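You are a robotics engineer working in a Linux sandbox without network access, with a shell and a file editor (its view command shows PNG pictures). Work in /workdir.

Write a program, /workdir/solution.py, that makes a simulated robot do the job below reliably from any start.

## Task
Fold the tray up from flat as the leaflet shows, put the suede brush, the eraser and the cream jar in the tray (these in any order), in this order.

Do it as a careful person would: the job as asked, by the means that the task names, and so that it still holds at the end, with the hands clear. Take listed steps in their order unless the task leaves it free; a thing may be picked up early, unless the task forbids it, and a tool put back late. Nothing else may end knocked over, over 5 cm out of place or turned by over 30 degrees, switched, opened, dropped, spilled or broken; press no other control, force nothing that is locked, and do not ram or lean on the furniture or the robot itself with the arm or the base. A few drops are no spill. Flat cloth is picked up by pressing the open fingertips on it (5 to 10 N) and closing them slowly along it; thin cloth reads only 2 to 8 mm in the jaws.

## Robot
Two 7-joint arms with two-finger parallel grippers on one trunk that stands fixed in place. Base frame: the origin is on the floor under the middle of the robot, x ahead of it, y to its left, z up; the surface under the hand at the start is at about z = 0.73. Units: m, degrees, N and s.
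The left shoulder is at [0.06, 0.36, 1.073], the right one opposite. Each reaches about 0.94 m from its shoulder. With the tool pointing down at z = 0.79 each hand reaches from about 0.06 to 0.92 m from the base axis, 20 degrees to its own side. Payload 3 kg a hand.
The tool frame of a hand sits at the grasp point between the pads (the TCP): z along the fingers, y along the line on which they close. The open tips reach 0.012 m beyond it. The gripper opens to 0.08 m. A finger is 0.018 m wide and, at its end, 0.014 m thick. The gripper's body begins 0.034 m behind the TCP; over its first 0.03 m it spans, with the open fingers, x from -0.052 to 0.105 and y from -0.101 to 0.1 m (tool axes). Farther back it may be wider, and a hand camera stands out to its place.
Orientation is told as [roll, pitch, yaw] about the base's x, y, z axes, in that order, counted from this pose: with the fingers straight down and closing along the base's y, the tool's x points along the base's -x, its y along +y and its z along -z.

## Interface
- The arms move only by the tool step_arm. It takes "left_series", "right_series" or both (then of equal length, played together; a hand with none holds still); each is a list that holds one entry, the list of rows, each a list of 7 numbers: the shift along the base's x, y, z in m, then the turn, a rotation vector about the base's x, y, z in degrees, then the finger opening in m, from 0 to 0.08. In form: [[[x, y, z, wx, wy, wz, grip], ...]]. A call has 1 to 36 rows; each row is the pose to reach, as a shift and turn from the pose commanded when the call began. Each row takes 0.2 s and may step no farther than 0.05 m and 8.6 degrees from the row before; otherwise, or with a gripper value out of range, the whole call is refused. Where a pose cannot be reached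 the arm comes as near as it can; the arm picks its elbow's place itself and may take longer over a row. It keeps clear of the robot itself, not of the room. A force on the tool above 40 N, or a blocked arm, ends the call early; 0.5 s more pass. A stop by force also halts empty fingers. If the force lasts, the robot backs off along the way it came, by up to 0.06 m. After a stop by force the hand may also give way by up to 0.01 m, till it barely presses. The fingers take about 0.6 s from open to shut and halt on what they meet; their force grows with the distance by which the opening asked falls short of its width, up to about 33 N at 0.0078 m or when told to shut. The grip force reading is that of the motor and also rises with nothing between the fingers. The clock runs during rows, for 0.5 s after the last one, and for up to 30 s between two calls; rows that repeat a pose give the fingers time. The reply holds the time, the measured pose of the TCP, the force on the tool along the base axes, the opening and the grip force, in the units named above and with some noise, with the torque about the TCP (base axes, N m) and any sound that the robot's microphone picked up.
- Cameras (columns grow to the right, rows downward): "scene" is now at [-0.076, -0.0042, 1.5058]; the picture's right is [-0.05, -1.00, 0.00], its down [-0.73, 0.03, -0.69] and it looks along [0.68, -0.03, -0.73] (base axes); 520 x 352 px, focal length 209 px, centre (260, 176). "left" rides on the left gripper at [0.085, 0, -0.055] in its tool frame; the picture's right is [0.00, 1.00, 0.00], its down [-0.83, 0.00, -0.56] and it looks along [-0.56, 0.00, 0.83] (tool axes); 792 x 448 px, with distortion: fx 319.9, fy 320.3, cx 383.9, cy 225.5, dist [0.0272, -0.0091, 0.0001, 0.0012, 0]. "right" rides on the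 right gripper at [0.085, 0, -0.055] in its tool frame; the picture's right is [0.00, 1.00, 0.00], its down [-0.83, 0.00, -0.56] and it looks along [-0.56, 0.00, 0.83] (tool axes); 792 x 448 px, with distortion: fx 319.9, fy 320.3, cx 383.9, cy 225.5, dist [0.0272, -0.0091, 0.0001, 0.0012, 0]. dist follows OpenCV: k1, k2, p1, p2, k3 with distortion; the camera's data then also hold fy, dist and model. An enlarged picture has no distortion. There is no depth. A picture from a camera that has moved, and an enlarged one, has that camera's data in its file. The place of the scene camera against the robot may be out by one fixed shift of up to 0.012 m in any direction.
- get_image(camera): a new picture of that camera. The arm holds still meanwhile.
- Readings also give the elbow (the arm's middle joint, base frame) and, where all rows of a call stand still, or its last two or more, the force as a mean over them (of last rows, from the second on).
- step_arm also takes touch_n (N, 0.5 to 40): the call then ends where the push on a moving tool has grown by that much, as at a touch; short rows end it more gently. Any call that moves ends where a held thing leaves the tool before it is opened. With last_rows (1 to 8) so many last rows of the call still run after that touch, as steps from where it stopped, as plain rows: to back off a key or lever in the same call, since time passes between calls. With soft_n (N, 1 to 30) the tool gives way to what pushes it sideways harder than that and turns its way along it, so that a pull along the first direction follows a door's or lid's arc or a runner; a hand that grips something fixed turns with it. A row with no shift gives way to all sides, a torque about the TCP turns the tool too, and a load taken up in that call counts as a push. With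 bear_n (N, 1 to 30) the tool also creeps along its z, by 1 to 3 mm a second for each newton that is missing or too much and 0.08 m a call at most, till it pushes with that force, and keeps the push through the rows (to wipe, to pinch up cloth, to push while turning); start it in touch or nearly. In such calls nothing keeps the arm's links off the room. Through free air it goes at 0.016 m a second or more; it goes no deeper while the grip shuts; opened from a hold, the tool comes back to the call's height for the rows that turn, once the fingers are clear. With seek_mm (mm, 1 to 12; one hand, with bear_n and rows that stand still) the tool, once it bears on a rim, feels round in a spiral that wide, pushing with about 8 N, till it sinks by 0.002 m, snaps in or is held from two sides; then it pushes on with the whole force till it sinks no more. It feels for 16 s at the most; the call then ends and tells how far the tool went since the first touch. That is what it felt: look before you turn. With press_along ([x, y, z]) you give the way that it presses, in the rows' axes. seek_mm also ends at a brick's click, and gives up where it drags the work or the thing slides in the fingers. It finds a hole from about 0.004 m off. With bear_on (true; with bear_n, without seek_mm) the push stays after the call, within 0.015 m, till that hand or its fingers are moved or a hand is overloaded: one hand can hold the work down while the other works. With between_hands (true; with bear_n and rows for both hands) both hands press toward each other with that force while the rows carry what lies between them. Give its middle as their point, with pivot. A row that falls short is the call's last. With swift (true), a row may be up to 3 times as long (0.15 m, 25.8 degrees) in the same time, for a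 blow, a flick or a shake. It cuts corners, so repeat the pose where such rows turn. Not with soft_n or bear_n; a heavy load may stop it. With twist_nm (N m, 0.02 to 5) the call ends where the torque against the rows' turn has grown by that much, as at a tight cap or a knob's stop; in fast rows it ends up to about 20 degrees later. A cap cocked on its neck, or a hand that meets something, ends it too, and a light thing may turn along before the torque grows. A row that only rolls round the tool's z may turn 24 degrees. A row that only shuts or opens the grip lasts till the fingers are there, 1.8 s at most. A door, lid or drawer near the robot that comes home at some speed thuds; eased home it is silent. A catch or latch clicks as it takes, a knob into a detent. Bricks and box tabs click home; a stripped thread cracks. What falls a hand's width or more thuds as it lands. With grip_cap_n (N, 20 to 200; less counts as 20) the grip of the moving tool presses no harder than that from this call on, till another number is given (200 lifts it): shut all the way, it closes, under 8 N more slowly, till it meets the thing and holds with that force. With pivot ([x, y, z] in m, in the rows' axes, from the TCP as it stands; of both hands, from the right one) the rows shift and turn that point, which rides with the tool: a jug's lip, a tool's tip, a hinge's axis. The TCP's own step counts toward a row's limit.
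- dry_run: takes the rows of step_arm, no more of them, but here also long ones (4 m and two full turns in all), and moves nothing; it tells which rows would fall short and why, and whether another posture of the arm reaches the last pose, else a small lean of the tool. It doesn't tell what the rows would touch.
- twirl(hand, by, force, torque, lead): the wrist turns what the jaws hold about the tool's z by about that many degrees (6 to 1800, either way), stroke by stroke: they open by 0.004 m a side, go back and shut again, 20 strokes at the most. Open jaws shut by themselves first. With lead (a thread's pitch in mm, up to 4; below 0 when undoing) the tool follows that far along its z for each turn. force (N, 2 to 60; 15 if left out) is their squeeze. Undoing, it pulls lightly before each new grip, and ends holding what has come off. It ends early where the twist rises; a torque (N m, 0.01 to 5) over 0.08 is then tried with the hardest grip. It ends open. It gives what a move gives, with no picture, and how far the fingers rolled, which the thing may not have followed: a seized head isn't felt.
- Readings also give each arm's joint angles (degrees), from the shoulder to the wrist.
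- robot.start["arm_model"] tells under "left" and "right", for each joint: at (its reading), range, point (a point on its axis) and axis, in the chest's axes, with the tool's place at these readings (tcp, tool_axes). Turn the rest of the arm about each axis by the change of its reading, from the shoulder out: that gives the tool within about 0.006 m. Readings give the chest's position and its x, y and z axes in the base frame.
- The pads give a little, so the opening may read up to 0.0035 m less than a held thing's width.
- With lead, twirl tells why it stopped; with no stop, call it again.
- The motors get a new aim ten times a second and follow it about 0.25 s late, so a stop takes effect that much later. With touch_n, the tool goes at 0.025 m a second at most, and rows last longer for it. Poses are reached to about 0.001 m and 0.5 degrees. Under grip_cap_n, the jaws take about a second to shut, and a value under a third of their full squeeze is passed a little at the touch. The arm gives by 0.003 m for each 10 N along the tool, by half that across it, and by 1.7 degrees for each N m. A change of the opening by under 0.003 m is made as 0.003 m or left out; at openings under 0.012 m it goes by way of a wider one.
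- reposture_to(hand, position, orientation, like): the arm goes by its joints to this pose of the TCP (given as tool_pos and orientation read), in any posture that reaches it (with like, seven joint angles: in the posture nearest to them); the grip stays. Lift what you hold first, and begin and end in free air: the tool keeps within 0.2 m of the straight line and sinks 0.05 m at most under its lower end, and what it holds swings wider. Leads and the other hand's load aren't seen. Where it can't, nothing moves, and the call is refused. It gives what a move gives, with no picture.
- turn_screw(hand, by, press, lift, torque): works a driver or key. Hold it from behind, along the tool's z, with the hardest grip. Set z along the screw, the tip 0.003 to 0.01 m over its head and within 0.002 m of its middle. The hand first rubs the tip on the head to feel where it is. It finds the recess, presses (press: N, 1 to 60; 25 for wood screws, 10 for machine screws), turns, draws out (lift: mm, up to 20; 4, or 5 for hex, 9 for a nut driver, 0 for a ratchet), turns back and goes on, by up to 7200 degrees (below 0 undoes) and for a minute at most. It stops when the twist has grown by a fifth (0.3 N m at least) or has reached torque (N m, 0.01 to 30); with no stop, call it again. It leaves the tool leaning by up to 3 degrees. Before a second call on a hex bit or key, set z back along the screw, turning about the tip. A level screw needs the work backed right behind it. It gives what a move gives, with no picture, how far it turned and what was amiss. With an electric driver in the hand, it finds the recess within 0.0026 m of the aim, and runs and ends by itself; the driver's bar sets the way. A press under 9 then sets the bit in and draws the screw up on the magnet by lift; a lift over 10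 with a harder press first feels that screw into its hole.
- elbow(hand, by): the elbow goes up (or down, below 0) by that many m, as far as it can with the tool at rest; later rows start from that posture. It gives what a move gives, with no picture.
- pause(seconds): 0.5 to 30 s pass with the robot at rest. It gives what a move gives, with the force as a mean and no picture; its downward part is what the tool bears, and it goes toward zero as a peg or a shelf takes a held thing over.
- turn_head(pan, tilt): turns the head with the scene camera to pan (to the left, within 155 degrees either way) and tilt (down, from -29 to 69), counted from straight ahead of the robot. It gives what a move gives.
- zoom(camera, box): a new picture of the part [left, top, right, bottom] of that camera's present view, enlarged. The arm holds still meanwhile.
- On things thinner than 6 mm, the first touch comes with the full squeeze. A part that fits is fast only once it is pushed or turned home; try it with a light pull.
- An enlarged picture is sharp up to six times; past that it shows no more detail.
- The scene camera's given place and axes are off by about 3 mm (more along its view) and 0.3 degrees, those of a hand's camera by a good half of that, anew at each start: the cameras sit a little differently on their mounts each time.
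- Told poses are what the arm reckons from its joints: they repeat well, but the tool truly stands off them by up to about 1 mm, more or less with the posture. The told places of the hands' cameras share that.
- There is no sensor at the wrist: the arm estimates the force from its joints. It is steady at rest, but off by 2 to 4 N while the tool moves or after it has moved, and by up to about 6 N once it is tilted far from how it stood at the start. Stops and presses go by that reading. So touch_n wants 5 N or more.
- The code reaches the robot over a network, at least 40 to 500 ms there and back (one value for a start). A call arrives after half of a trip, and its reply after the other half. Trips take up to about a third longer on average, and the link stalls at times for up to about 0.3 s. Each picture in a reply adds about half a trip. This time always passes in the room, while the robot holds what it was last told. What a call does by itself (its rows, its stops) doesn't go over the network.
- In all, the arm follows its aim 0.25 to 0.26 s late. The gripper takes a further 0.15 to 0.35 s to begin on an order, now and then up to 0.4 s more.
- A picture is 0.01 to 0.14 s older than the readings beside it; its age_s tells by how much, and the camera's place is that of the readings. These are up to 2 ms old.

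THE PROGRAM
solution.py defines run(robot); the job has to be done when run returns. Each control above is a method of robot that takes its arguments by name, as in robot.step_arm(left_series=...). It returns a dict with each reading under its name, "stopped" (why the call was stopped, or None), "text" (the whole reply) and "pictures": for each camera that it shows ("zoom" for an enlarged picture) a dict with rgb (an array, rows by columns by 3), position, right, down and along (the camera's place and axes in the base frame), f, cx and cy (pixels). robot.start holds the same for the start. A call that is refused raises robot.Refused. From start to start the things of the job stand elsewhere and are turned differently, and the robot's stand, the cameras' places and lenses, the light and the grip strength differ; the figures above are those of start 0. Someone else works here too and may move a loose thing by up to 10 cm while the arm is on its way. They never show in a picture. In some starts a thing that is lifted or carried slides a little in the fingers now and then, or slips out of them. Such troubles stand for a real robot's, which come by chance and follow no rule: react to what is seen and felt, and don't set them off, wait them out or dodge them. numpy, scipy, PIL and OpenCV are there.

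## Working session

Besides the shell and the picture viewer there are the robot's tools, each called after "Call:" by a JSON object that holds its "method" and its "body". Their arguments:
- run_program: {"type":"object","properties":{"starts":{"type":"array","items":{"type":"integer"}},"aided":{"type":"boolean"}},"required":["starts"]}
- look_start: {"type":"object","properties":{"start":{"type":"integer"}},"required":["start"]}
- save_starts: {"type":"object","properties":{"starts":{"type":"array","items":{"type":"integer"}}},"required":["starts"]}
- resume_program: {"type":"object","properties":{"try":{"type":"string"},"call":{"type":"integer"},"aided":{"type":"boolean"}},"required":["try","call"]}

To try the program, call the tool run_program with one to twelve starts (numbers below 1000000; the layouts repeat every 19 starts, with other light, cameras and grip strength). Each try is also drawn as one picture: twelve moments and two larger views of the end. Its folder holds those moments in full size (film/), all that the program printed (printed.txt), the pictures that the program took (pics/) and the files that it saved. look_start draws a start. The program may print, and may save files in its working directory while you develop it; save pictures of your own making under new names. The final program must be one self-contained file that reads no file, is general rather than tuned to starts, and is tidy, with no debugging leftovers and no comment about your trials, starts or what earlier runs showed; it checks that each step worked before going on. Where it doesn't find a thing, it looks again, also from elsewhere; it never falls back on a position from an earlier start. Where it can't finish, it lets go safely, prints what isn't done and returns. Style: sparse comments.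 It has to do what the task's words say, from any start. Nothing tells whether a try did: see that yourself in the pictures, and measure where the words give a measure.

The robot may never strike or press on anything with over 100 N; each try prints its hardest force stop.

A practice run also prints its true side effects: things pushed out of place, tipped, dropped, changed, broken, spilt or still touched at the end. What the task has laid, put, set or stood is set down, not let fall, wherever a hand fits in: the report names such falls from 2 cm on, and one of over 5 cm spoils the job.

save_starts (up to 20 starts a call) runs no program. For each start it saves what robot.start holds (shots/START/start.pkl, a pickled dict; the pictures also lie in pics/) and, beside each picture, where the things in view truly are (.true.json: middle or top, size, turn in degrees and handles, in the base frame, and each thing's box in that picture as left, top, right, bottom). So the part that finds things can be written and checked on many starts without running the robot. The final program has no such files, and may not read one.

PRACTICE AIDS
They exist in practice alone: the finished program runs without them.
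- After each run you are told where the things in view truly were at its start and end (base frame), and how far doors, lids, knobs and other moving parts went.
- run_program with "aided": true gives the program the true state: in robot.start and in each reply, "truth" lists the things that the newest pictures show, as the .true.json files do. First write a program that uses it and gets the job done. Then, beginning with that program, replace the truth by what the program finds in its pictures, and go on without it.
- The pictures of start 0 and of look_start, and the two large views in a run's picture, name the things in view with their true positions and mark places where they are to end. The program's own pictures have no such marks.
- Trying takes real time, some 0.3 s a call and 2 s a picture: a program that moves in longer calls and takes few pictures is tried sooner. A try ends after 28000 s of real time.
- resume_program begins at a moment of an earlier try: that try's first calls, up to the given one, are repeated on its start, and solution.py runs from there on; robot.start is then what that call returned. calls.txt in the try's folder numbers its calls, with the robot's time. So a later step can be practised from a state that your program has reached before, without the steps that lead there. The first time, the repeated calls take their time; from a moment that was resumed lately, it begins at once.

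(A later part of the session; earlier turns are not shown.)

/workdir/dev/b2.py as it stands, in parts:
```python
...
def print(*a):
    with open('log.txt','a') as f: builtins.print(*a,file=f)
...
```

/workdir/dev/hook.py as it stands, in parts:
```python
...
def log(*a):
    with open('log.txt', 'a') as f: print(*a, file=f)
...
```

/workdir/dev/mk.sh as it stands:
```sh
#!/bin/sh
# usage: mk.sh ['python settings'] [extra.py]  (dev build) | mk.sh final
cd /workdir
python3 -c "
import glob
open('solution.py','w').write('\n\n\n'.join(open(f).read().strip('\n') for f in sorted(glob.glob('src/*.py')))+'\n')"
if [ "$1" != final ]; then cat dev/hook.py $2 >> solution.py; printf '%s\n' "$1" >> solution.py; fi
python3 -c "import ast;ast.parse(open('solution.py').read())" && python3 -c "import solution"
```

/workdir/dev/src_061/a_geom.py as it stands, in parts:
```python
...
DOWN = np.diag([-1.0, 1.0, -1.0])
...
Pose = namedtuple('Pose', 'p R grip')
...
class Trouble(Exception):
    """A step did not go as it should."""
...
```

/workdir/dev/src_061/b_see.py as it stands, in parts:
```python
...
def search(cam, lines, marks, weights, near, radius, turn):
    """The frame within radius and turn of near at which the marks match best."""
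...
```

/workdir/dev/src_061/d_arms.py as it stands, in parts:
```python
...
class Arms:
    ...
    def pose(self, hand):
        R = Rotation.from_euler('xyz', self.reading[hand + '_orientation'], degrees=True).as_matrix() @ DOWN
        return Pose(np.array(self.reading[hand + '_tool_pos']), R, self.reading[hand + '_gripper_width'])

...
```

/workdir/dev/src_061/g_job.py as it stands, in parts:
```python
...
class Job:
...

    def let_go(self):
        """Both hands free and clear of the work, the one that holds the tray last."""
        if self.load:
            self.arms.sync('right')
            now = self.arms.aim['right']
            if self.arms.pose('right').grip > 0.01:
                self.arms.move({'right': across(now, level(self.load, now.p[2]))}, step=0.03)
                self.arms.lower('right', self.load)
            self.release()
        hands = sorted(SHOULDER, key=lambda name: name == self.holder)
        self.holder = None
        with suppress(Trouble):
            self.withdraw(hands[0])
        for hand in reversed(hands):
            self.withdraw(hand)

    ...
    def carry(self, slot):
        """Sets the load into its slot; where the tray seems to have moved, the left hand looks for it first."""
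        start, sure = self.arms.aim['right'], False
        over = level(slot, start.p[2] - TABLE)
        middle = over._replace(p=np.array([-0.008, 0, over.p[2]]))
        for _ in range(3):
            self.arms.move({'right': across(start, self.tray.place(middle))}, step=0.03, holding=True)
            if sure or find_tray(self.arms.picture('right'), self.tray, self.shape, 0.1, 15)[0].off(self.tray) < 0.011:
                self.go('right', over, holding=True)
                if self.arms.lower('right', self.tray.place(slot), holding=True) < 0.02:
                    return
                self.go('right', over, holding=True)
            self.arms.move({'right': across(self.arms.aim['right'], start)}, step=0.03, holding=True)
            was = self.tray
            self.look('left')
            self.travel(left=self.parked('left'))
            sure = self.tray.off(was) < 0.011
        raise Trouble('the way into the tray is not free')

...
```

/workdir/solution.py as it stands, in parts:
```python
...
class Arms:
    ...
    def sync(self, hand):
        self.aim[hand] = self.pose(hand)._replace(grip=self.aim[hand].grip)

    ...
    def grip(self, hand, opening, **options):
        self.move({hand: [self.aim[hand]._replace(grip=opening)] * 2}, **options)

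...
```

View /workdir/dev/t.png

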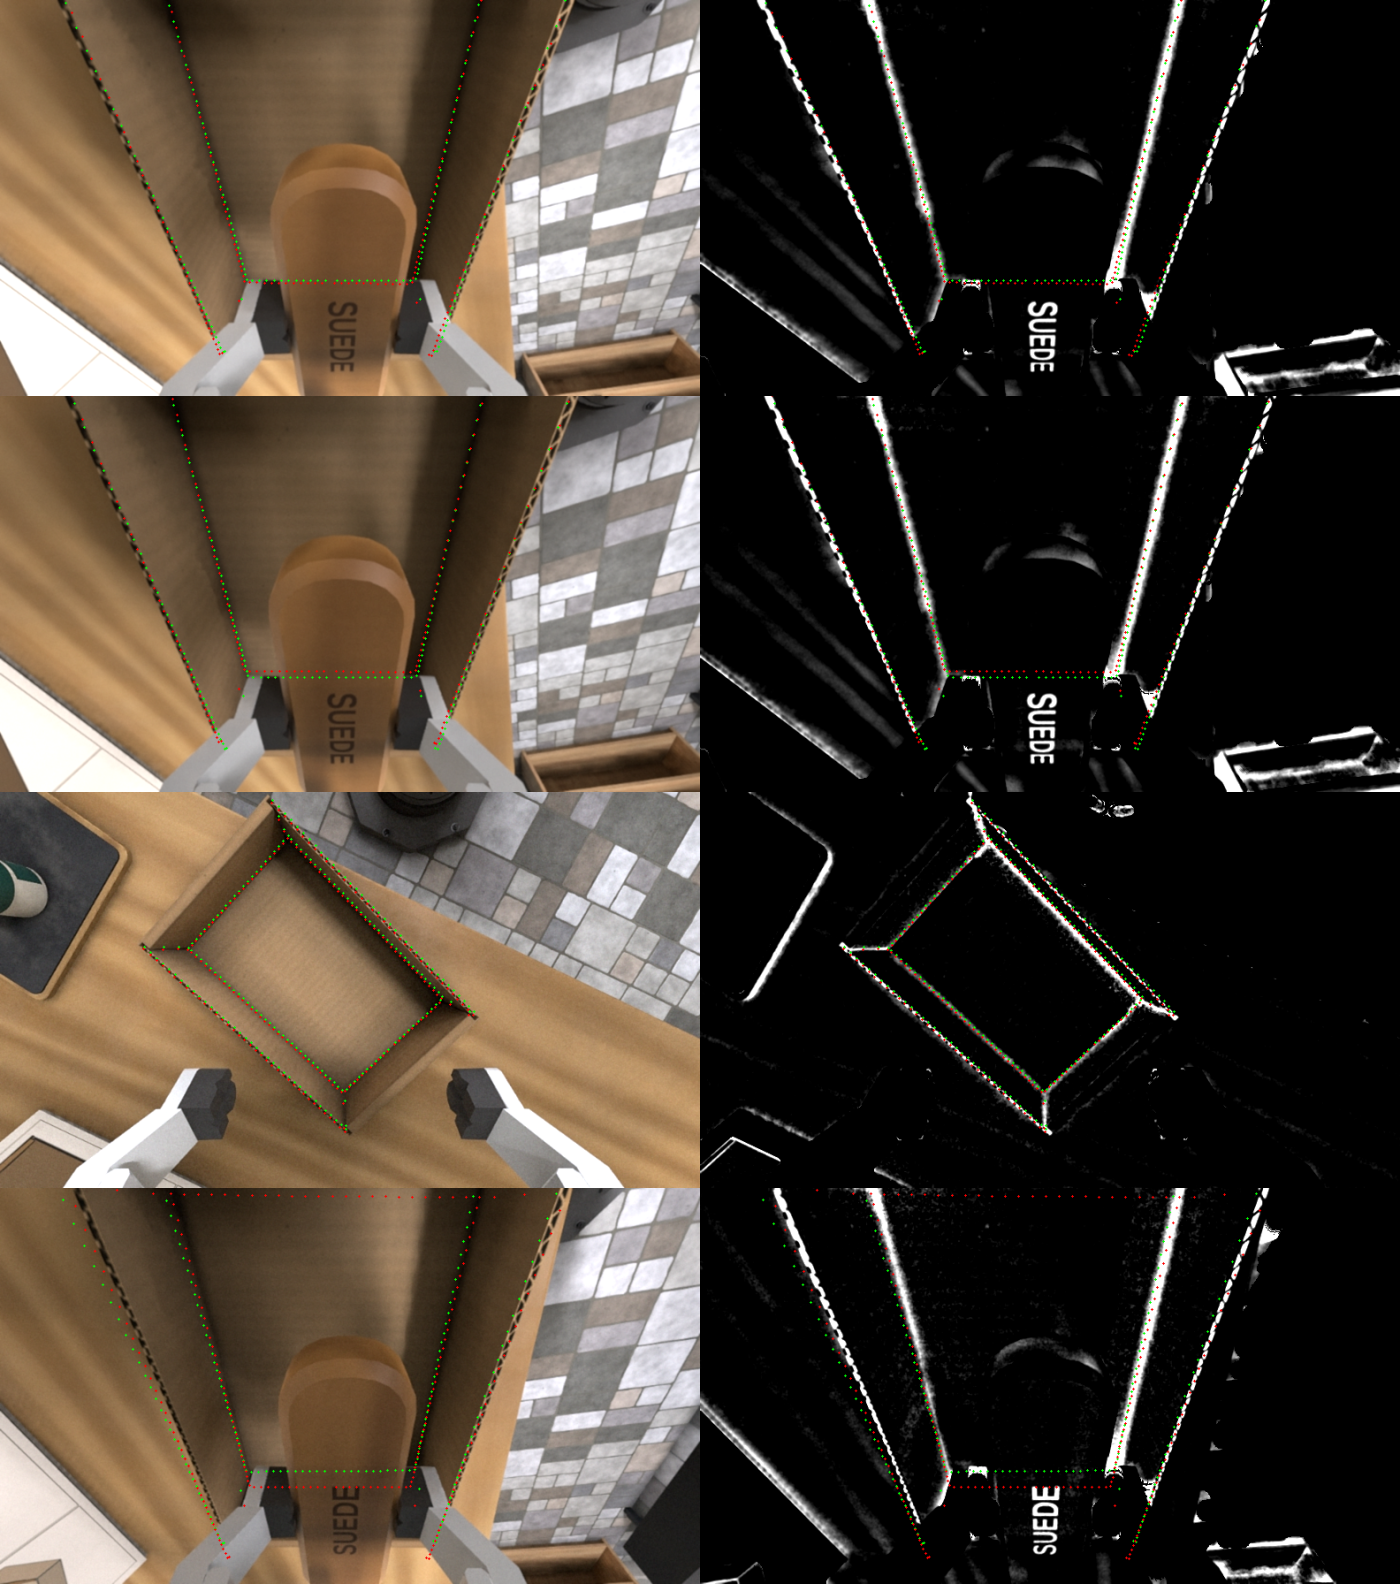

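```bash
cd /workdir; python3 - <<'E'
import glob,re,collections,numpy as np
D=collections.defaultdict(list)
for f in glob.glob('runs/05[07]_*/log.txt')+glob.glob('runs/061_*/log.txt'):
    for l in open(f):
        m=re.search(r"== put \('(.*)',",l)
        if m: name=m.group(1)
        m=re.search(r"slot .* heading (-?\d+)",l)
        if m: h=abs(int(m.group(1)))
        m=re.search(r'r0.10 .* q([\d.-]+) err \[\s*(-?\d+)\s+(-?\d+)\] (-?[\d.]+)',l)
        if m: D[name,h].append([float(x) for x in m.groups()])
for k,A in D.items():
    A=np.array(A); print(k,len(A),'q',np.percentile(A[:,0],[0,10,50]).round(3),'max',abs(A[:,1:]).max(0))
E
```

```text
('suede brush', 90) 35 q [0.01  0.049 0.155] max [ 4.  29.   1.5]
('eraser', 0) 34 q [0.1   0.148 0.182] max [4.  8.  0.6]
('cream jar', 0) 34 q [0.093 0.119 0.141] max [4.  8.  0.6]
('suede brush', 0) 1 q [0.145 0.145 0.145] max [0.  0.  0.4]
```

```bash
cd /workdir; python3 - <<'E'
def sub(f,a,b):
    s=open(f).read(); assert s.count(a)==1,(f,a); open(f,'w').write(s.replace(a,b))
sub('src/g_job.py','''        middle = over._replace(p=np.array([-0.008, 0, over.p[2]]))
        for _ in range(3):
''','''        # Only with the hand turned across the tray does its camera see both ends.
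        middle = Pose(np.array([-0.008, 0, over.p[2]]), DOWN, 0.0)
        for _ in range(3):
            if self.arms.pose('right').grip < 0.01:
                raise Trouble('the load has slipped out')
''')
E
sed -n '/== put/,$p' runs/061_start2509/log.txt | sed 's,| bw.*rwt=[0-9]*,,' | cut -c1-150 | sed -n 50,80p; grep -n "== end_wall" -A60 runs/061_start2511/log.txt | sed 's,| [bf]w=.*rfe=[0-9]*,|,' | cut -c1-140 | sed -n 1,125p
```

```text
  #258 TROUBLE Trouble('stopped in row 8 (right hand): the held thing left the tool; the commanded pose is now the measured one') 
    #259 r[ 158 -434   91] F[ 1 -1  1] w0  (0.507 0.102 -9.0)
    #260 r[ 158 -434   19] F[0 0 1] w0  (0.507 0.102 -9.0)
    #261 r[ 158 -434   20] F[0 0 1] w11  (0.507 0.102 -9.0)
    #262 r[ 157 -434  108] F[ 0 -2  1] w11  (0.507 0.102 -9.0)
    #263 r[ 157 -434  108] F[ 0 -2  1] w35  (0.507 0.102 -9.0)
    #264 r[ 157 -434  139] F[ 0 -1  0] w35  (0.507 0.102 -9.0)
    #265 l[-87 311 250] F[-1 -1 -1] w80 r[  13 -322  249] F[1 0 0] w80  (0.507 0.102 -9.0)
  #266 reposture_to left [-35. -19.  27. 149.  11.  48. -17.]
#266 t=620 == put ('eraser',)
#266 t=620 == check ()
  #268 find r0.12 (0.507 0.102 -9.5) q0.159 err [0 0] -0.5 
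  #268 suede brush (0.494 0.135 80.5) base 0.00 err [ 1 -1] 1 (0.748, 0)
  #268 eraser (0.553 -0.165 26.6) base 0.00 err [  2 -14] -0 (0.74, 0)
#268 t=623 == fetch_tray ()
    #269 l[-87 311 250] F[-1  0  1] w80 r[ 122 -229  151] F[ 1 -1  1] w80  (0.507 0.102 -9.0)
  #270 eraser (0.560 -0.178 27.9) base 0.00 err [1 1] 1 (0.74, 0)
  grasp [0.    0.    0.022] heading -0 tilt 0 0.052
    #271 r[  97 -268   80] F[0 0 1] w52  (0.507 0.102 -9.0)
  #272 eraser (0.556 -0.180 26.6) base 0.00 err [7 1] -0 (0.74, 0)
    #273 r[  97 -268   56] F[1 1 1] w52  (0.507 0.102 -9.0)
    #274 r[  97 -267   10] F[0 0 1] w52  (0.507 0.102 -9.0)
    #275 r[  97 -267   10] F[0 0 1] w24  (0.507 0.102 -9.0)
  slot [ 0.022 -0.055  0.028] heading -0
    #276 r[  96 -268   90] F[ 1  0 -1] w24  (0.507 0.102 -9.0)
    #277 r[-8  1 91] F[ 0 -1  0] w24  (0.507 0.102 -9.0)
  #278 find r0.10 (0.506 0.102 -9.4) q0.187 err [-1  0] -0.4 
    #279 r[ 22 -54  91] F[0 0 0] w24  (0.507 0.102 -9.0)
    #280 r[ 22 -55  17] F[-1  0  1] w24  (0.507 0.102 -9.0)
    #281 r[ 22 -55  17] F[-1  0  1] w36  (0.507 0.102 -9.0)
    #282 r[ 22 -55 108] F[0 0 1] w36  (0.507 0.102 -9.0)
161:#165 t=382 == end_wall (-1,)
162-  spot (0.517 0.280 -20.1) edge (0.332 0.000 -0.1)
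163-    #166 r[   0 -121  181] F[-2  0 -1] w79 | (0.518 0.300 -20.0)
164-    #167 l[-71  60  36] F[-4 -1  9] w3 r[   1 -121  181] F[-1 -1  0] w79 | (0.515 0.283 -20.0)
165-    #168 l[-72  60  36] F[-3 -1  6] w3 | (0.516 0.283 -20.0)
166-    #169 r[  3 -93 178] F[-1 -1  1] w79 | (0.516 0.283 -20.0)
167-  #170 find r0.12 (0.517 0.281 -20.4) q0.220 err [ 2 -2] -0.4 |
168-    #171 r[   1 -211   23] F[-2  0  2] w70 | (0.516 0.283 -20.0)
169-    #172 l[-72  62  42] F[-2 -1  0] w3 | (0.516 0.284 -20.0)
170-    #173 r[   1 -191   23] F[-2 -2 -1] w70 | (0.516 0.284 -20.0)
171-    #174 l[-72  59  36] F[-1  1  3] w3 | riw=3 row=8 rwt=4 (0.516 0.283 -20.0)
172-    #175 l[-72  59  36] F[-3 -1  7] w3 | riw=3 row=8 rwt=4 (0.516 0.283 -20.0)
173-    #177 r[  1 -49  60] F[-2 -1  3] w20 | riw=11 row=90 rwt=90 (0.517 0.284 -19.0)
174-    #178 dwelt bw=87 fw=90 lbe=90 lfe=90 rbe=90 rfe=90 riw=10 row=90 rwt=90
175-    #179 r[   1 -120  114] F[-2 -1  0] w70 | row=50 rwt=51 (0.517 0.284 -20.0)
176-    #180 r[  3 -93 179] F[-1 -2 -1] w78 | row=50 rwt=51 (0.516 0.283 -20.0)
177-  #181 find r0.12 (0.518 0.281 -20.2) q0.219 err [ 3 -1] -0.2 | row=50 rwt=51
178-    #182 r[   2 -210   86] F[-2 -1  1] w65 | row=50 rwt=51 (0.516 0.283 -20.0)
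179-    #184 r[   3 -103   31] F[ 0 -1  2] w35 | riw=50 row=89 rwt=98 (0.516 0.284 -20.0)
180-    #185 r[   2 -105   25] F[1 0 3] w29 | riw=60 row=89 rwt=99 (0.516 0.283 -20.0)
181-    #186 r[   2 -105   24] F[0 2 1] w27 | riw=62 row=89 rwt=98 (0.515 0.282 -20.0)
182-    #187 r[   2 -106   25] F[0 2 0] w25 | riw=64 row=89 rwt=97 (0.516 0.282 -20.0)
183-    #188 r[   2 -107   26] F[-1  2 -1] w21 | riw=76 row=89 rwt=88 (0.515 0.282 -20.0)
184-    #189 r[   2 -108   26] F[ 1  3 -1] w17 | riw=90 row=89 rwt=79 (0.516 0.282 -20.0)
185-    #190 r[   1 -108   27] F[0 2 2] w14 | riw=98 row=89 rwt=74 (0.516 0.281 -20.0)
186-    #191 r[   2 -110   27] F[ 0 -1  0] w10 | riw=109 row=90 rwt=70 (0.516 0.282 -20.0)
187-    #192 r[   2 -110   27] F[-3 -4  8] w10 | riw=109 row=90 rwt=69 (0.516 0.282 -20.0)
188-    #193 r[   2 -110   26] F[-3 -5  9] w10 | riw=110 row=90 rwt=69 (0.516 0.282 -20.0)
189-    #194 r[   3 -110   23] F[-3 -5 10] w10 | riw=110 row=90 rwt=69 (0.516 0.282 -20.0)
190-    #195 r[   3 -110   19] F[-2 -5  9] w10 | riw=109 row=90 rwt=69 (0.516 0.282 -20.0)
191-    #196 r[   3 -110   18] F[-2 -5  9] w10 | riw=110 row=90 rwt=69 (0.516 0.282 -20.0)
192-    #197 r[   2 -110   18] F[-1 -2  0] w26 | riw=103 row=90 rwt=76 (0.516 0.282 -20.0)
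193-    #198 r[   3 -106   24] F[ 0 -1  0] w29 | riw=102 row=90 rwt=77 (0.516 0.283 -20.0)
194-    #199 r[   2 -107   24] F[-1 -2  0] w26 | riw=102 row=90 rwt=78 (0.516 0.283 -20.0)
195-    #200 r[   2 -108   26] F[-1  0  0] w21 | riw=101 row=90 rwt=78 (0.516 0.283 -20.0)
196-    #201 r[   2 -109   26] F[-1 -2 -1] w17 | riw=101 row=90 rwt=78 (0.516 0.283 -20.0)
197-    #202 r[   2 -110   26] F[-1 -2  1] w14 | riw=101 row=90 rwt=78 (0.516 0.283 -20.0)
198-    #203 r[   2 -111   27] F[-1  1  1] w11 | riw=100 row=90 rwt=79 (0.516 0.283 -20.0)
199-    #204 r[   2 -111   26] F[-1 -1  1] w10 | riw=101 row=90 rwt=80 (0.516 0.283 -20.0)
200-    #205 r[   2 -111   26] F[-2 -2  5] w10 | riw=101 row=90 rwt=80 (0.516 0.283 -20.0)
201-  #206 heard: click, click
202-    #206 r[   2 -110   25] F[-3 -3  8] w10 | riw=100 row=90 rwt=80 (0.516 0.283 -20.0)
203-    #207 r[   2 -111   25] F[-1  0  1] w30 | riw=99 row=90 rwt=80 (0.516 0.283 -20.0)
204-    #208 r[   2 -111   18] F[-2  0  0] w30 | riw=99 row=90 rwt=80 (0.516 0.283 -20.0)
205-    #209 r[   2 -110   16] F[-2 -1  4] w30 | riw=99 row=90 rwt=80 (0.516 0.283 -20.0)
206-    #210 r[   2 -109   16] F[-4 -2 10] w30 | riw=99 row=90 rwt=80 (0.516 0.283 -20.0)
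207-    #211 r[   3 -109   15] F[-6 -4 14] w30 | riw=91 row=90 rwt=89 (0.516 0.283 -20.0)
208-    #212 r[   3 -109   15] F[-5 -4 19] w30 | riw=90 row=90 rwt=89 (0.516 0.283 -20.0)
209-    #213 r[   3 -111  128] F[-1 -1  0] w30 | riw=90 row=90 rwt=89 (0.516 0.283 -20.0)
210:#213 t=480 == end_wall (1,)
211-    #214 l[-72  59  32] F[-2 -1 -1] w35 | riw=90 row=90 rwt=89 (0.516 0.283 -20.0)
212-    #215 l[-72  59 136] F[ 0 -1  0] w35 | riw=90 row=90 rwt=89 (0.516 0.283 -20.0)
213-    #216 l[-152  283  250] F[ 0 -2  0] w80 r[  67 -319  250] F[ 0  0 -1] w80 | riw=90 row=90 rwt=89 (0.516 0.283 -20.0)
214-  #217 reposture_to left [-47.  -7.  16. 138.   3.  48. -32.]
215-  #218 reposture_to right [ 55.   1. -17. 130.   1.  49.  38.]
216-    #219 l[  2  87 182] F[ 0 -1  0] w80 r[-70 -61 130] F[-2 -1 -1] w50 | riw=90 row=90 rwt=89 (0.516 0.283 -20.0)
217-  #220 find r0.12 (0.519 0.282 -19.8) q0.267 err [3 0] 0.2 | riw=90 row=90 rwt=89
218-    #221 r[-68 -59  37] F[-2 -1  0] w50 | riw=90 row=90 rwt=89 (0.516 0.283 -20.0)
219-    #222 r[-72 -58  36] F[-2 -1  0] w3 | riw=90 row=90 rwt=89 (0.519 0.282 -19.0)
220-  spot (0.517 0.280 -20.1) edge (0.332 0.000 -0.1)
221-    #223 r[-71 -59  36] F[-2 -2  8] w3 | riw=90 row=90 rwt=89 (0.519 0.282 -20.0)
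222-    #224 l[  3  91 179] F[ 0 -1  2] w80 | riw=90 row=90 rwt=89 (0.519 0.282 -19.0)
223-  #225 find r0.12 (0.522 0.282 -19.4) q0.277 err [3 1] -0.4 | riw=90 row=90 rwt=89
224-    #226 l[  1 211  22] F[-1 -2  2] w70 | riw=90 row=90 rwt=89 (0.519 0.282 -20.0)
225-    #227 r[-72 -61  41] F[-1 -1  2] w3 | riw=90 row=90 rwt=89 (0.518 0.280 -19.0)
226-    #228 l[  4 191  23] F[-1 -1  2] w70 | riw=90 row=90 rwt=89 (0.518 0.280 -19.0)
227-    #229 r[-72 -58  36] F[-2 -3  5] w3 | riw=90 row=90 rwt=89 (0.519 0.282 -19.0)
228-    #230 r[-72 -58  36] F[-4 -4  7] w3 | riw=90 row=90 rwt=89 (0.519 0.282 -19.0)
229-    #232 l[ 1 47 61] F[-2 -1  3] w20 | riw=90 row=90 rwt=89 (0.520 0.281 -20.0)
230-    #233 dwelt bw=88 fw=90 lbe=90 lfe=90 liw=10 low=90 lwt=89 rbe=90 rfe=90 riw=90 row=90 rwt=89
231-    #234 l[  0 119 113] F[-1 -1  0] w70 | riw=90 row=90 rwt=89 (0.520 0.281 -20.0)
232-    #235 l[  5  93 176] F[0 0 1] w78 | riw=90 row=90 rwt=89 (0.520 0.281 -20.0)
233-  #236 find r0.12 (0.522 0.281 -19.7) q0.270 err [2 1] 0.3 | riw=90 row=90 rwt=89
234-    #237 l[  2 208  86] F[ 0 -1  1] w64 | riw=90 row=90 rwt=89 (0.519 0.282 -20.0)
235-    #239 l[  3 101  32] F[-2  1  3] w36 | riw=90 row=90 rwt=89 (0.519 0.282 -20.0)
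236-    #240 l[  4 104  25] F[-1 -1  3] w30 | riw=90 row=90 rwt=89 (0.519 0.282 -20.0)
237-    #241 l[  4 104  25] F[-1  0  0] w28 | riw=90 row=90 rwt=89 (0.520 0.283 -19.0)
238-    #242 l[  5 105  26] F[0 0 0] w25 | riw=90 row=90 rwt=89 (0.519 0.283 -19.0)
239-    #243 l[  5 106  27] F[ 0 -3  0] w21 | riw=90 row=90 rwt=89 (0.519 0.283 -19.0)
240-    #244 l[  5 107  27] F[-3 -3  1] w18 | riw=90 row=90 rwt=89 (0.519 0.283 -19.0)
241-    #245 l[  4 108  28] F[-2 -2  0] w15 | riw=90 row=90 rwt=89 (0.520 0.283 -19.0)
242-    #246 l[  4 108  28] F[0 0 0] w13 | riw=90 row=90 rwt=89 (0.520 0.283 -19.0)
243-    #247 l[  4 108  28] F[-4  0 10] w13 | riw=90 row=90 rwt=89 (0.520 0.283 -19.0)
244-    #248 l[  5 108  27] F[-5  0 14] w13 | riw=90 row=90 rwt=89 (0.520 0.283 -19.0)
245-    #249 l[  5 108  24] F[-2 -1 14] w13 | riw=90 row=90 rwt=89 (0.520 0.283 -19.0)
246-    #250 l[  6 109  21] F[-2 -1 14] w12 | riw=90 row=90 rwt=89 (0.520 0.283 -19.0)
247-    #251 l[  6 109  18] F[-2  0 12] w11 | riw=90 row=90 rwt=89 (0.520 0.283 -19.0)
248-    #252 l[  6 109  18] F[ 0 -1  0] w25 | riw=90 row=90 rwt=89 (0.520 0.283 -19.0)
249-    #253 l[  2 104  24] F[0 1 0] w29 | riw=90 row=90 rwt=89 (0.520 0.282 -20.0)
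250-  #254 heard: click, click
251-    #254 l[  2 106  25] F[0 1 0] w26 | riw=90 row=90 rwt=89 (0.520 0.282 -20.0)
252-    #255 l[  2 106  26] F[0 1 1] w21 | riw=90 row=90 rwt=89 (0.520 0.282 -20.0)
253-    #256 l[  2 107  26] F[0 1 1] w18 | riw=90 row=90 rwt=89 (0.520 0.282 -20.0)
254-    #257 l[  2 109  26] F[0 0 1] w13 | riw=90 row=90 rwt=89 (0.520 0.281 -20.0)
255-    #258 l[  2 110  27] F[0 0 1] w10 | riw=90 row=90 rwt=89 (0.520 0.281 -20.0)
256-    #259 l[  1 110  27] F[0 1 0] w10 | riw=90 row=90 rwt=89 (0.520 0.281 -20.0)
257-    #260 l[  2 110  27] F[-2  0  7] w10 | riw=90 row=90 rwt=89 (0.520 0.281 -20.0)
258-    #261 l[  1 110  27] F[0 0 0] w29 | riw=90 row=90 rwt=89 (0.520 0.281 -20.0)
259-    #262 l[  1 109  18] F[ 0 -1  1] w29 | riw=90 row=90 rwt=89 (0.520 0.281 -20.0)
260-    #263 l[  2 109  16] F[-2 -1  5] w29 | riw=90 row=90 rwt=89 (0.520 0.281 -20.0)
261-    #264 l[  2 110  16] F[-5 -1 13] w29 | riw=90 row=90 rwt=89 (0.520 0.281 -20.0)
262-    #265 l[  2 109  15] F[-7 -1 17] w29 | riw=90 row=90 rwt=89 (0.520 0.281 -20.0)
263-    #266 l[  2 109  15] F[-10  -1  26] w29 | riw=90 row=90 rwt=89 (0.520 0.281 -20.0)
264-    #267 l[  2 108 128] F[-1 -1  0] w29 | riw=90 row=90 rwt=89 (0.520 0.282 -20.0)
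265-#267 t=590 == fetch_tray ()
266-  spot (0.457 0.200 -20.1) edge (0.332 0.000 -0.1)
267-    #268 l[  0 118 181] F[ 0 -1  1] w80 | riw=90 row=90 rwt=89 (0.520 0.282 -20.0)
268-    #269 r[-71 -59  36] F[-1 -1 11] w3 l[  2 119 181] F[0 0 0] w80 | riw=90 row=90 rwt=89 (0.454 0.201 -20.0)
269-    #270 r[-72 -58  36] F[-2  0  0] w35 | riw=90 row=90 rwt=89 (0.454 0.201 -20.0)
270-    #271 r[-72 -59 134] F[-1 -2  0] w35 | riw=90 row=90 rwt=89 (0.454 0.201 -20.0)
```

```bash
cd /workdir; python3 - <<'E'
def sub(f,a,b):
    s=open(f).read(); assert s.count(a)==1,(f,a); open(f,'w').write(s.replace(a,b))
sub('src/g_job.py','''            self.arms.sync('right')
            now = self.arms.aim['right']
            if self.arms.pose('right').grip > 0.01:
''','''            self.arms.sync('right')
            self.arms.grip('right', 0.0)
            now = self.arms.aim['right']
            if self.loaded():
''')
sub('src/g_job.py','''    def let_go(self):''','''    def loaded(self):
        return self.arms.pose('right').grip > 0.01

    def let_go(self):''')
sub('src/g_job.py','''            if self.arms.pose('right').grip < 0.01:
                raise Trouble('the load has slipped out')''','''            if not self.loaded():
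                raise Trouble('the load has slipped out')''')
E
sh dev/mk.sh final; awk 'length>120' solution.py; python3 -m pyflakes solution.py 2>&1 | head; python3 - <<'E'
import ast,re
s=open('/workdir/solution.py').read()
t=ast.parse(s)
names=set()
for n in ast.walk(t):
    if isinstance(n,(ast.FunctionDef,ast.ClassDef)): names.add(n.name)
    if isinstance(n,ast.Name) and isinstance(n.ctx,ast.Store): names.add(n.id)
    if isinstance(n,ast.Attribute) and isinstance(n.ctx,ast.Store): names.add(n.attr)
print([n for n in names if len(re.findall(r'\b%s\b'%n,s))<2])
print(re.findall(r'open\(|truth|print\(|pickle',s), len(s.split('\n')))
E
grep -n "#" solution.py
```

```text
python3.13: No module named pyflakes
[]
['print(', 'print(', 'print(', 'print(', 'print('] 1336
25:# Joint angles of a parked arm; from these the left elbow comes to lean outward, clear of the right arm.
28:# Gripper, along the tool's z from the TCP: the finger's end and the ledge at the pad's top.
32:# The hand and its wrist as balls: x, y, z in the tool's frame, and radius.
37:# Tray frame: X across the tray and away from the robot, Y along it to the left, Z up from the table.
48:# How far the tray is folded: the angle of each long wall, the ends with their ears tucked in, the closed ends.
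51:# hold: the fingertips' height over the thing's foot. hue: weights on the channels of colours() under which the thing
52:# stands out from the table by more than levels. slot: its usual place and turn in the tray.
380:        # Only its sleeve is yellow.
481:        # The leaflet leans back; anything else is taken to be as high as the things on the board.
898:        # From above, a wall that is less than half way up can't be told from a flat one.
986:        # A crease keeps about six tenths of the bend that it was held at.
1040:        # A pinch too near the shoulder makes the elbow swing inward, into the other arm's way.
1256:        # Only with the hand turned across the tray does its camera see both ends.
```

Call:
{"method": "run_program", "body": {"starts": [3002,3003,3004,3005,3006,3007,3008,3009,3010,3011,3012,3013]}}

```text
start 3002: the program ran to its end; ended at 706 s after 294 calls; force stops 0; side effects: none; picture: runs/062_start3002/film.png
truly, at the start (base frame, m): tray middle [0.678, 0.26, 0.731], turned 62.0 degrees; suede brush middle [0.69, -0.142, 0.755], turned 153.0 degrees; tray inside top [0.675, 0.262, 0.733], turned 62.0 degrees; eraser middle [0.649, -0.21, 0.75], turned 142.0 degrees; cream jar middle [0.605, -0.285, 0.76], turned 149.0 degrees; small black work board middle [0.652, -0.206, 0.735], turned 149.0 degrees; tray left back ear middle [0.524, 0.181, 0.731], turned to 0.0 degrees (shut 90.0, open 0.0); tray back wall middle [0.589, 0.307, 0.731], turned to 0.0 degrees (shut 90.0, open 0.0); tray left outer wall middle [0.612, 0.134, 0.731], turned to 0.0 degrees (shut 90.0, open 0.0); tray left wall top middle [0.597, 0.105, 0.731], turned to 0.0 degrees (shut 90.0, open 0.0); tray left inner wall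 middle [0.582, 0.077, 0.731], turned to 0.0 degrees (shut 90.0, open 0.0); tray right back ear middle [0.657, 0.432, 0.731], turned to 0.0 degrees (shut 90.0, open 0.0); tray left front ear middle [0.7, 0.088, 0.731], turned to 0.0 degrees (shut 90.0, open 0.0); tray front wall middle [0.767, 0.213, 0.731], turned to 0.0 degrees (shut 90.0, open 0.0); tray right outer wall middle [0.745, 0.386, 0.731], turned to 0.0 degrees (shut 90.0, open 0.0)
truly, at the end (base frame, m): tray middle [0.583, 0.079, 0.731], turned 70.0 degrees; suede brush middle [0.578, 0.114, 0.748], turned -110.0 degrees; tray inside top [0.579, 0.08, 0.733], turned 70.0 degrees; eraser middle [0.587, 0.02, 0.743], turned 161.0 degrees; cream jar middle [0.625, 0.107, 0.753], turned 115.0 degrees; tray left wall top middle [0.545, -0.025, 0.79], turned to 88.8 degrees (shut 90.0, open 0.0); tray front wall middle [0.65, 0.055, 0.761], turned to 89.4 degrees (shut 90.0, open 0.0); tray left inner wall middle [0.547, -0.021, 0.761], turned to 90.5 degrees (shut 90.0, open 0.0); tray left outer wall middle [0.544, -0.028, 0.761], turned to 89.5 degrees (shut 90.0, open 0.0); tray left front ear middle [0.583, -0.038, 0.76], turned to 89.6 degrees (shut 90.0, open 0.0); tray back wall middle [0.516, 0.103, 0.761], turned to 90.1 degrees (shut 90.0, open 0.0); tray left back ear middle [0.508, -0.011, 0.759], turned to 89.6 degrees (shut 90.0, open 0.0); tray right wall top middle [0.62, 0.183, 0.789], turned to 90.7 degrees (shut 90.0, open 0.0); tray right inner wall middle [0.619, 0.179, 0.761], turned to 88.6 degrees (shut 90.0, open 0.0); tray right front ear middle [0.658, 0.169, 0.76], turned to 89.6 degrees (shut 90.0, open 0.0); tray right outer wall middle [0.622, 0.186, 0.761], turned to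 89.5 degrees (shut 90.0, open 0.0)
truly, parts that move: tray left back ear turns from 90 (shut) to 0 (open) degrees: 0 at the start, -69.4 to 148.4 on the way, 89.6 at the end; tray back wall turns from 90 (shut) to 0 (open) degrees: 0 at the start, -0.8 to 158.1 on the way, 90.1 at the end; tray left outer wall turns from 90 (shut) to 0 (open) degrees: 0 at the start, -0.6 to 90.5 on the way, 89.5 at the end; tray left wall top turns from 90 (shut) to 0 (open) degrees: 0 at the start, 0 to 99.6 on the way, 88.8 at the end; tray left inner wall turns from 90 (shut) to 0 (open) degrees: 0 at the start, 0 to 109.4 on the way, 90.5 at the end; tray right back ear turns from 90 (shut) to 0 (open) degrees: 0 at the start, -69.4 to 151.7 on the way, 89.6 at the end; tray left front ear turns from 90 (shut) to 0 (open) degrees: 0 at the start, -68 to 149.2 on the way, 89.6 at the end; tray front wall turns from 90 (shut) to 0 (open) degrees: 0 at the start, 0 to 157.7 on the way, 89.4 at the end

start 3003: the program ran to its end; ended at 761 s after 289 calls; force stops 0; side effects: none; picture: runs/062_start3003/film.png
truly, at the start (base frame, m): tray middle [0.545, 0.108, 0.731], turned -70.0 degrees; suede brush middle [0.53, -0.305, 0.755], turned -120.0 degrees; tray inside top [0.549, 0.109, 0.733], turned -70.0 degrees; eraser middle [0.596, -0.35, 0.75], turned -131.0 degrees; cream jar middle [0.668, -0.399, 0.76], turned -124.0 degrees; tray front wall middle [0.45, 0.073, 0.731], turned to 0.0 degrees (shut 90.0, open 0.0); small black work board middle [0.592, -0.347, 0.735], turned -124.0 degrees; tray back wall middle [0.639, 0.143, 0.731], turned to 0.0 degrees (shut 90.0, open 0.0); tray left outer wall middle [0.496, 0.242, 0.731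], turned to 0.0 degrees (shut 90.0, open 0.0); tray left front ear middle [0.403, 0.207, 0.731], turned to 0.0 degrees (shut 90.0, open 0.0); tray right outer wall middle [0.594, -0.026, 0.731], turned to 0.0 degrees (shut 90.0, open 0.0); tray left wall top middle [0.484, 0.272, 0.731], turned to 0.0 degrees (shut 90.0, open 0.0); tray right front ear middle [0.501, -0.06, 0.731], turned to 0.0 degrees (shut 90.0, open 0.0); tray left back ear middle [0.589, 0.276, 0.731], turned to 0.0 degrees (shut 90.0, open 0.0); tray right wall top middle [0.605, -0.056, 0.731], turned to 0.0 degrees (shut 90.0, open 0.0); tray left inner wall middle [0.473, 0.302, 0.731], turned to 0.0 degrees (shut 90.0, open 0.0)
truly, at the end (base frame, m): tray middle [0.482, 0.101, 0.731], turned -100.0 degrees; suede brush middle [0.472, 0.133, 0.748], turned -100.0 degrees; tray inside top [0.486, 0.101, 0.733], turned -100.0 degrees; eraser middle [0.495, 0.043, 0.743], turned 170.0 degrees; cream jar middle [0.518, 0.136, 0.753], turned -132.0 degrees; tray right wall top middle [0.463, -0.007, 0.79], turned to 89.3 degrees (shut 90.0, open 0.0); tray back wall middle [0.553, 0.089, 0.761], turned to 89.4 degrees (shut 90.0, open 0.0); tray right inner wall middle [0.464, -0.004, 0.761], turned to 90.0 degrees (shut 90.0, open 0.0); tray right outer wall middle [0.463, -0.011, 0.761], turned to 89.5 degrees (shut 90.0, open 0.0); tray right back ear middle [0.502, -0.014, 0.76], turned to 89.6 degrees (shut 90.0, open 0.0); tray front wall middle [0.412, 0.114, 0.761], turned to 90.1 degrees (shut 90.0, open 0.0); tray right front ear middle [0.425, 0.0, 0.759], turned to 89.6 degrees (shut 90.0, open 0.0); tray left wall top middle [0.501, 0.21, 0.79], turned to 90.5 degrees (shut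 90.0, open 0.0); tray left inner wall middle [0.501, 0.206, 0.761], turned to 88.8 degrees (shut 90.0, open 0.0); tray left back ear middle [0.54, 0.203, 0.76], turned to 89.6 degrees (shut 90.0, open 0.0); tray left outer wall middle [0.502, 0.213, 0.761], turned to 89.5 degrees (shut 90.0, open 0.0)
truly, parts that move: tray front wall turns from 90 (shut) to 0 (open) degrees: 0 at the start, -0.8 to 155.5 on the way, 90.1 at the end; tray back wall turns from 90 (shut) to 0 (open) degrees: 0 at the start, 0 to 157.9 on the way, 89.4 at the end; tray left outer wall turns from 90 (shut) to 0 (open) degrees: 0 at the start, -2 to 90.4 on the way, 89.5 at the end; tray left front ear turns from 90 (shut) to 0 (open) degrees: 0 at the start, -60.9 to 151.5 on the way, 89.6 at the end; tray right outer wall turns from 90 (shut) to 0 (open) degrees: 0 at the start, -1.7 to 90.5 on the way, 89.5 at the end; tray left wall top turns from 90 (shut) to 0 (open) degrees: 0 at the start, 0 to 99.5 on the way, 90.5 at the end; tray right front ear turns from 90 (shut) to 0 (open) degrees: 0 at the start, -60.9 to 150.9 on the way, 89.6 at the end; tray left back ear turns from 90 (shut) to 0 (open) degrees: 0 at the start, -68.9 to 151.2 on the way, 89.6 at the end

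start 3004: the program ran to its end; ended at 637 s after 304 calls; force stops 0; side effects: none; picture: runs/062_start3004/film.png
truly, at the start (base frame, m): tray middle [0.627, 0.017, 0.731], turned -65.0 degrees; suede brush middle [0.782, -0.371, 0.755], turned 71.0 degrees; tray inside top [0.631, 0.019, 0.733], turned -65.0 degrees; eraser middle [0.708, -0.34, 0.75], turned 60.0 degrees; cream jar middle [0.628, -0.306, 0.76], turned 67.0 degrees; tray left back ear middle [0.659, 0.188, 0.731], turned to 0.0 degrees (shut 90.0, open 0.0); tray left outer wall middle [0.568, 0.147, 0.731], turned to 0.0 degrees (shut 90.0, open 0.0); tray left wall top middle [0.555, 0.176, 0.731], turned to 0.0 degrees (shut 90.0, open 0.0); tray left inner wall middle [0.542, 0.205, 0.731], turned to 0.0 degrees (shut 90.0, open 0.0); tray back wall middle [0.719, 0.059, 0.731], turned to 0.0 degrees (shut 90.0, open 0.0); tray left front ear middle [0.478, 0.105, 0.731], turned to 0.0 degrees (shut 90.0, open 0.0); tray front wall middle [0.536, -0.024, 0.731], turned to 0.0 degrees (shut 90.0, open 0.0); tray leaflet middle [0.929, 0.105, 0.863], turned -88.0 degrees; tray right back ear middle [0.777, -0.071, 0.731], turned to 0.0 degrees (shut 90.0, open 0.0); tray right outer wall middle [0.687, -0.112, 0.731], turned to 0.0 degrees (shut 90.0, open 0.0); tray right wall top middle [0.7, -0.142, 0.731], turned to 0.0 degrees (shut 90.0, open 0.0)
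truly, at the end (base frame, m): tray middle [0.585, 0.062, 0.731], turned -100.0 degrees; suede brush middle [0.573, 0.097, 0.748], turned 80.0 degrees; tray inside top [0.588, 0.061, 0.733], turned -100.0 degrees; eraser middle [0.596, 0.004, 0.743], turned -11.0 degrees; cream jar middle [0.623, 0.096, 0.753], turned 57.0 degrees; tray right wall top middle [0.565, -0.046, 0.79], turned to 88.8 degrees (shut 90.0, open 0.0); tray back wall middle [0.655, 0.049, 0.761], turned to 89.4 degrees (shut 90.0, open 0.0); tray right inner wall middle [0.566, -0.043, 0.761], turned to 90.5 degrees (shut 90.0, open 0.0); tray right outer wall middle [0.564, -0.05, 0.761], turned to 89.5 degrees (shut 90.0, open 0.0); tray right back ear middle [0.604, -0.053, 0.76], turned to 89.6 degrees (shut 90.0, open 0.0); tray front wall middle [0.514, 0.075, 0.761], turned to 89.9 degrees (shut 90.0, open 0.0); tray right front ear middle [0.526, -0.039, 0.759], turned to 89.6 degrees (shut 90.0, open 0.0); tray left wall top middle [0.604, 0.171, 0.79], turned to 90.1 degrees (shut 90.0, open 0.0); tray left inner wall middle [0.604, 0.167, 0.761], turned to 89.2 degrees (shut 90.0, open 0.0); tray left back ear middle [0.643, 0.163, 0.76], turned to 89.6 degrees (shut 90.0, open 0.0); tray left outer wall middle [0.605, 0.174, 0.761], turned to 89.5 degrees (shut 90.0, open 0.0)
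truly, parts that move: tray left back ear turns from 90 (shut) to 0 (open) degrees: 0 at the start, -69 to 150.2 on the way, 89.6 at the end; tray left outer wall turns from 90 (shut) to 0 (open) degrees: 0 at the start, 0 to 90.4 on the way, 89.5 at the end; tray left wall top turns from 90 (shut) to 0 (open) degrees: 0 at the start, 0 to 99 on the way, 90.1 at the end; tray left inner wall turns from 90 (shut) to 0 (open) degrees: 0 at the start, 0 to 109.5 on the way, 89.2 at the end; tray back wall turns from 90 (shut) to 0 (open) degrees: 0 at the start, 0 to 158 on the way, 89.4 at the end; tray left front ear turns from 90 (shut) to 0 (open) degrees: 0 at the start, -65.3 to 152.2 on the way, 89.6 at the end; tray front wall turns from 90 (shut) to 0 (open) degrees: 0 at the start, -1 to 156.8 on the way, 89.9 at the end; tray right back ear turns from 90 (shut) to 0 (open) degrees: 0 at the start, -69 to 149.4 on the way, 89.6 at the end

start 3005: the program ran to its end; ended at 643 s after 298 calls; force stops 0; side effects: none; picture: runs/062_start3005/film.png
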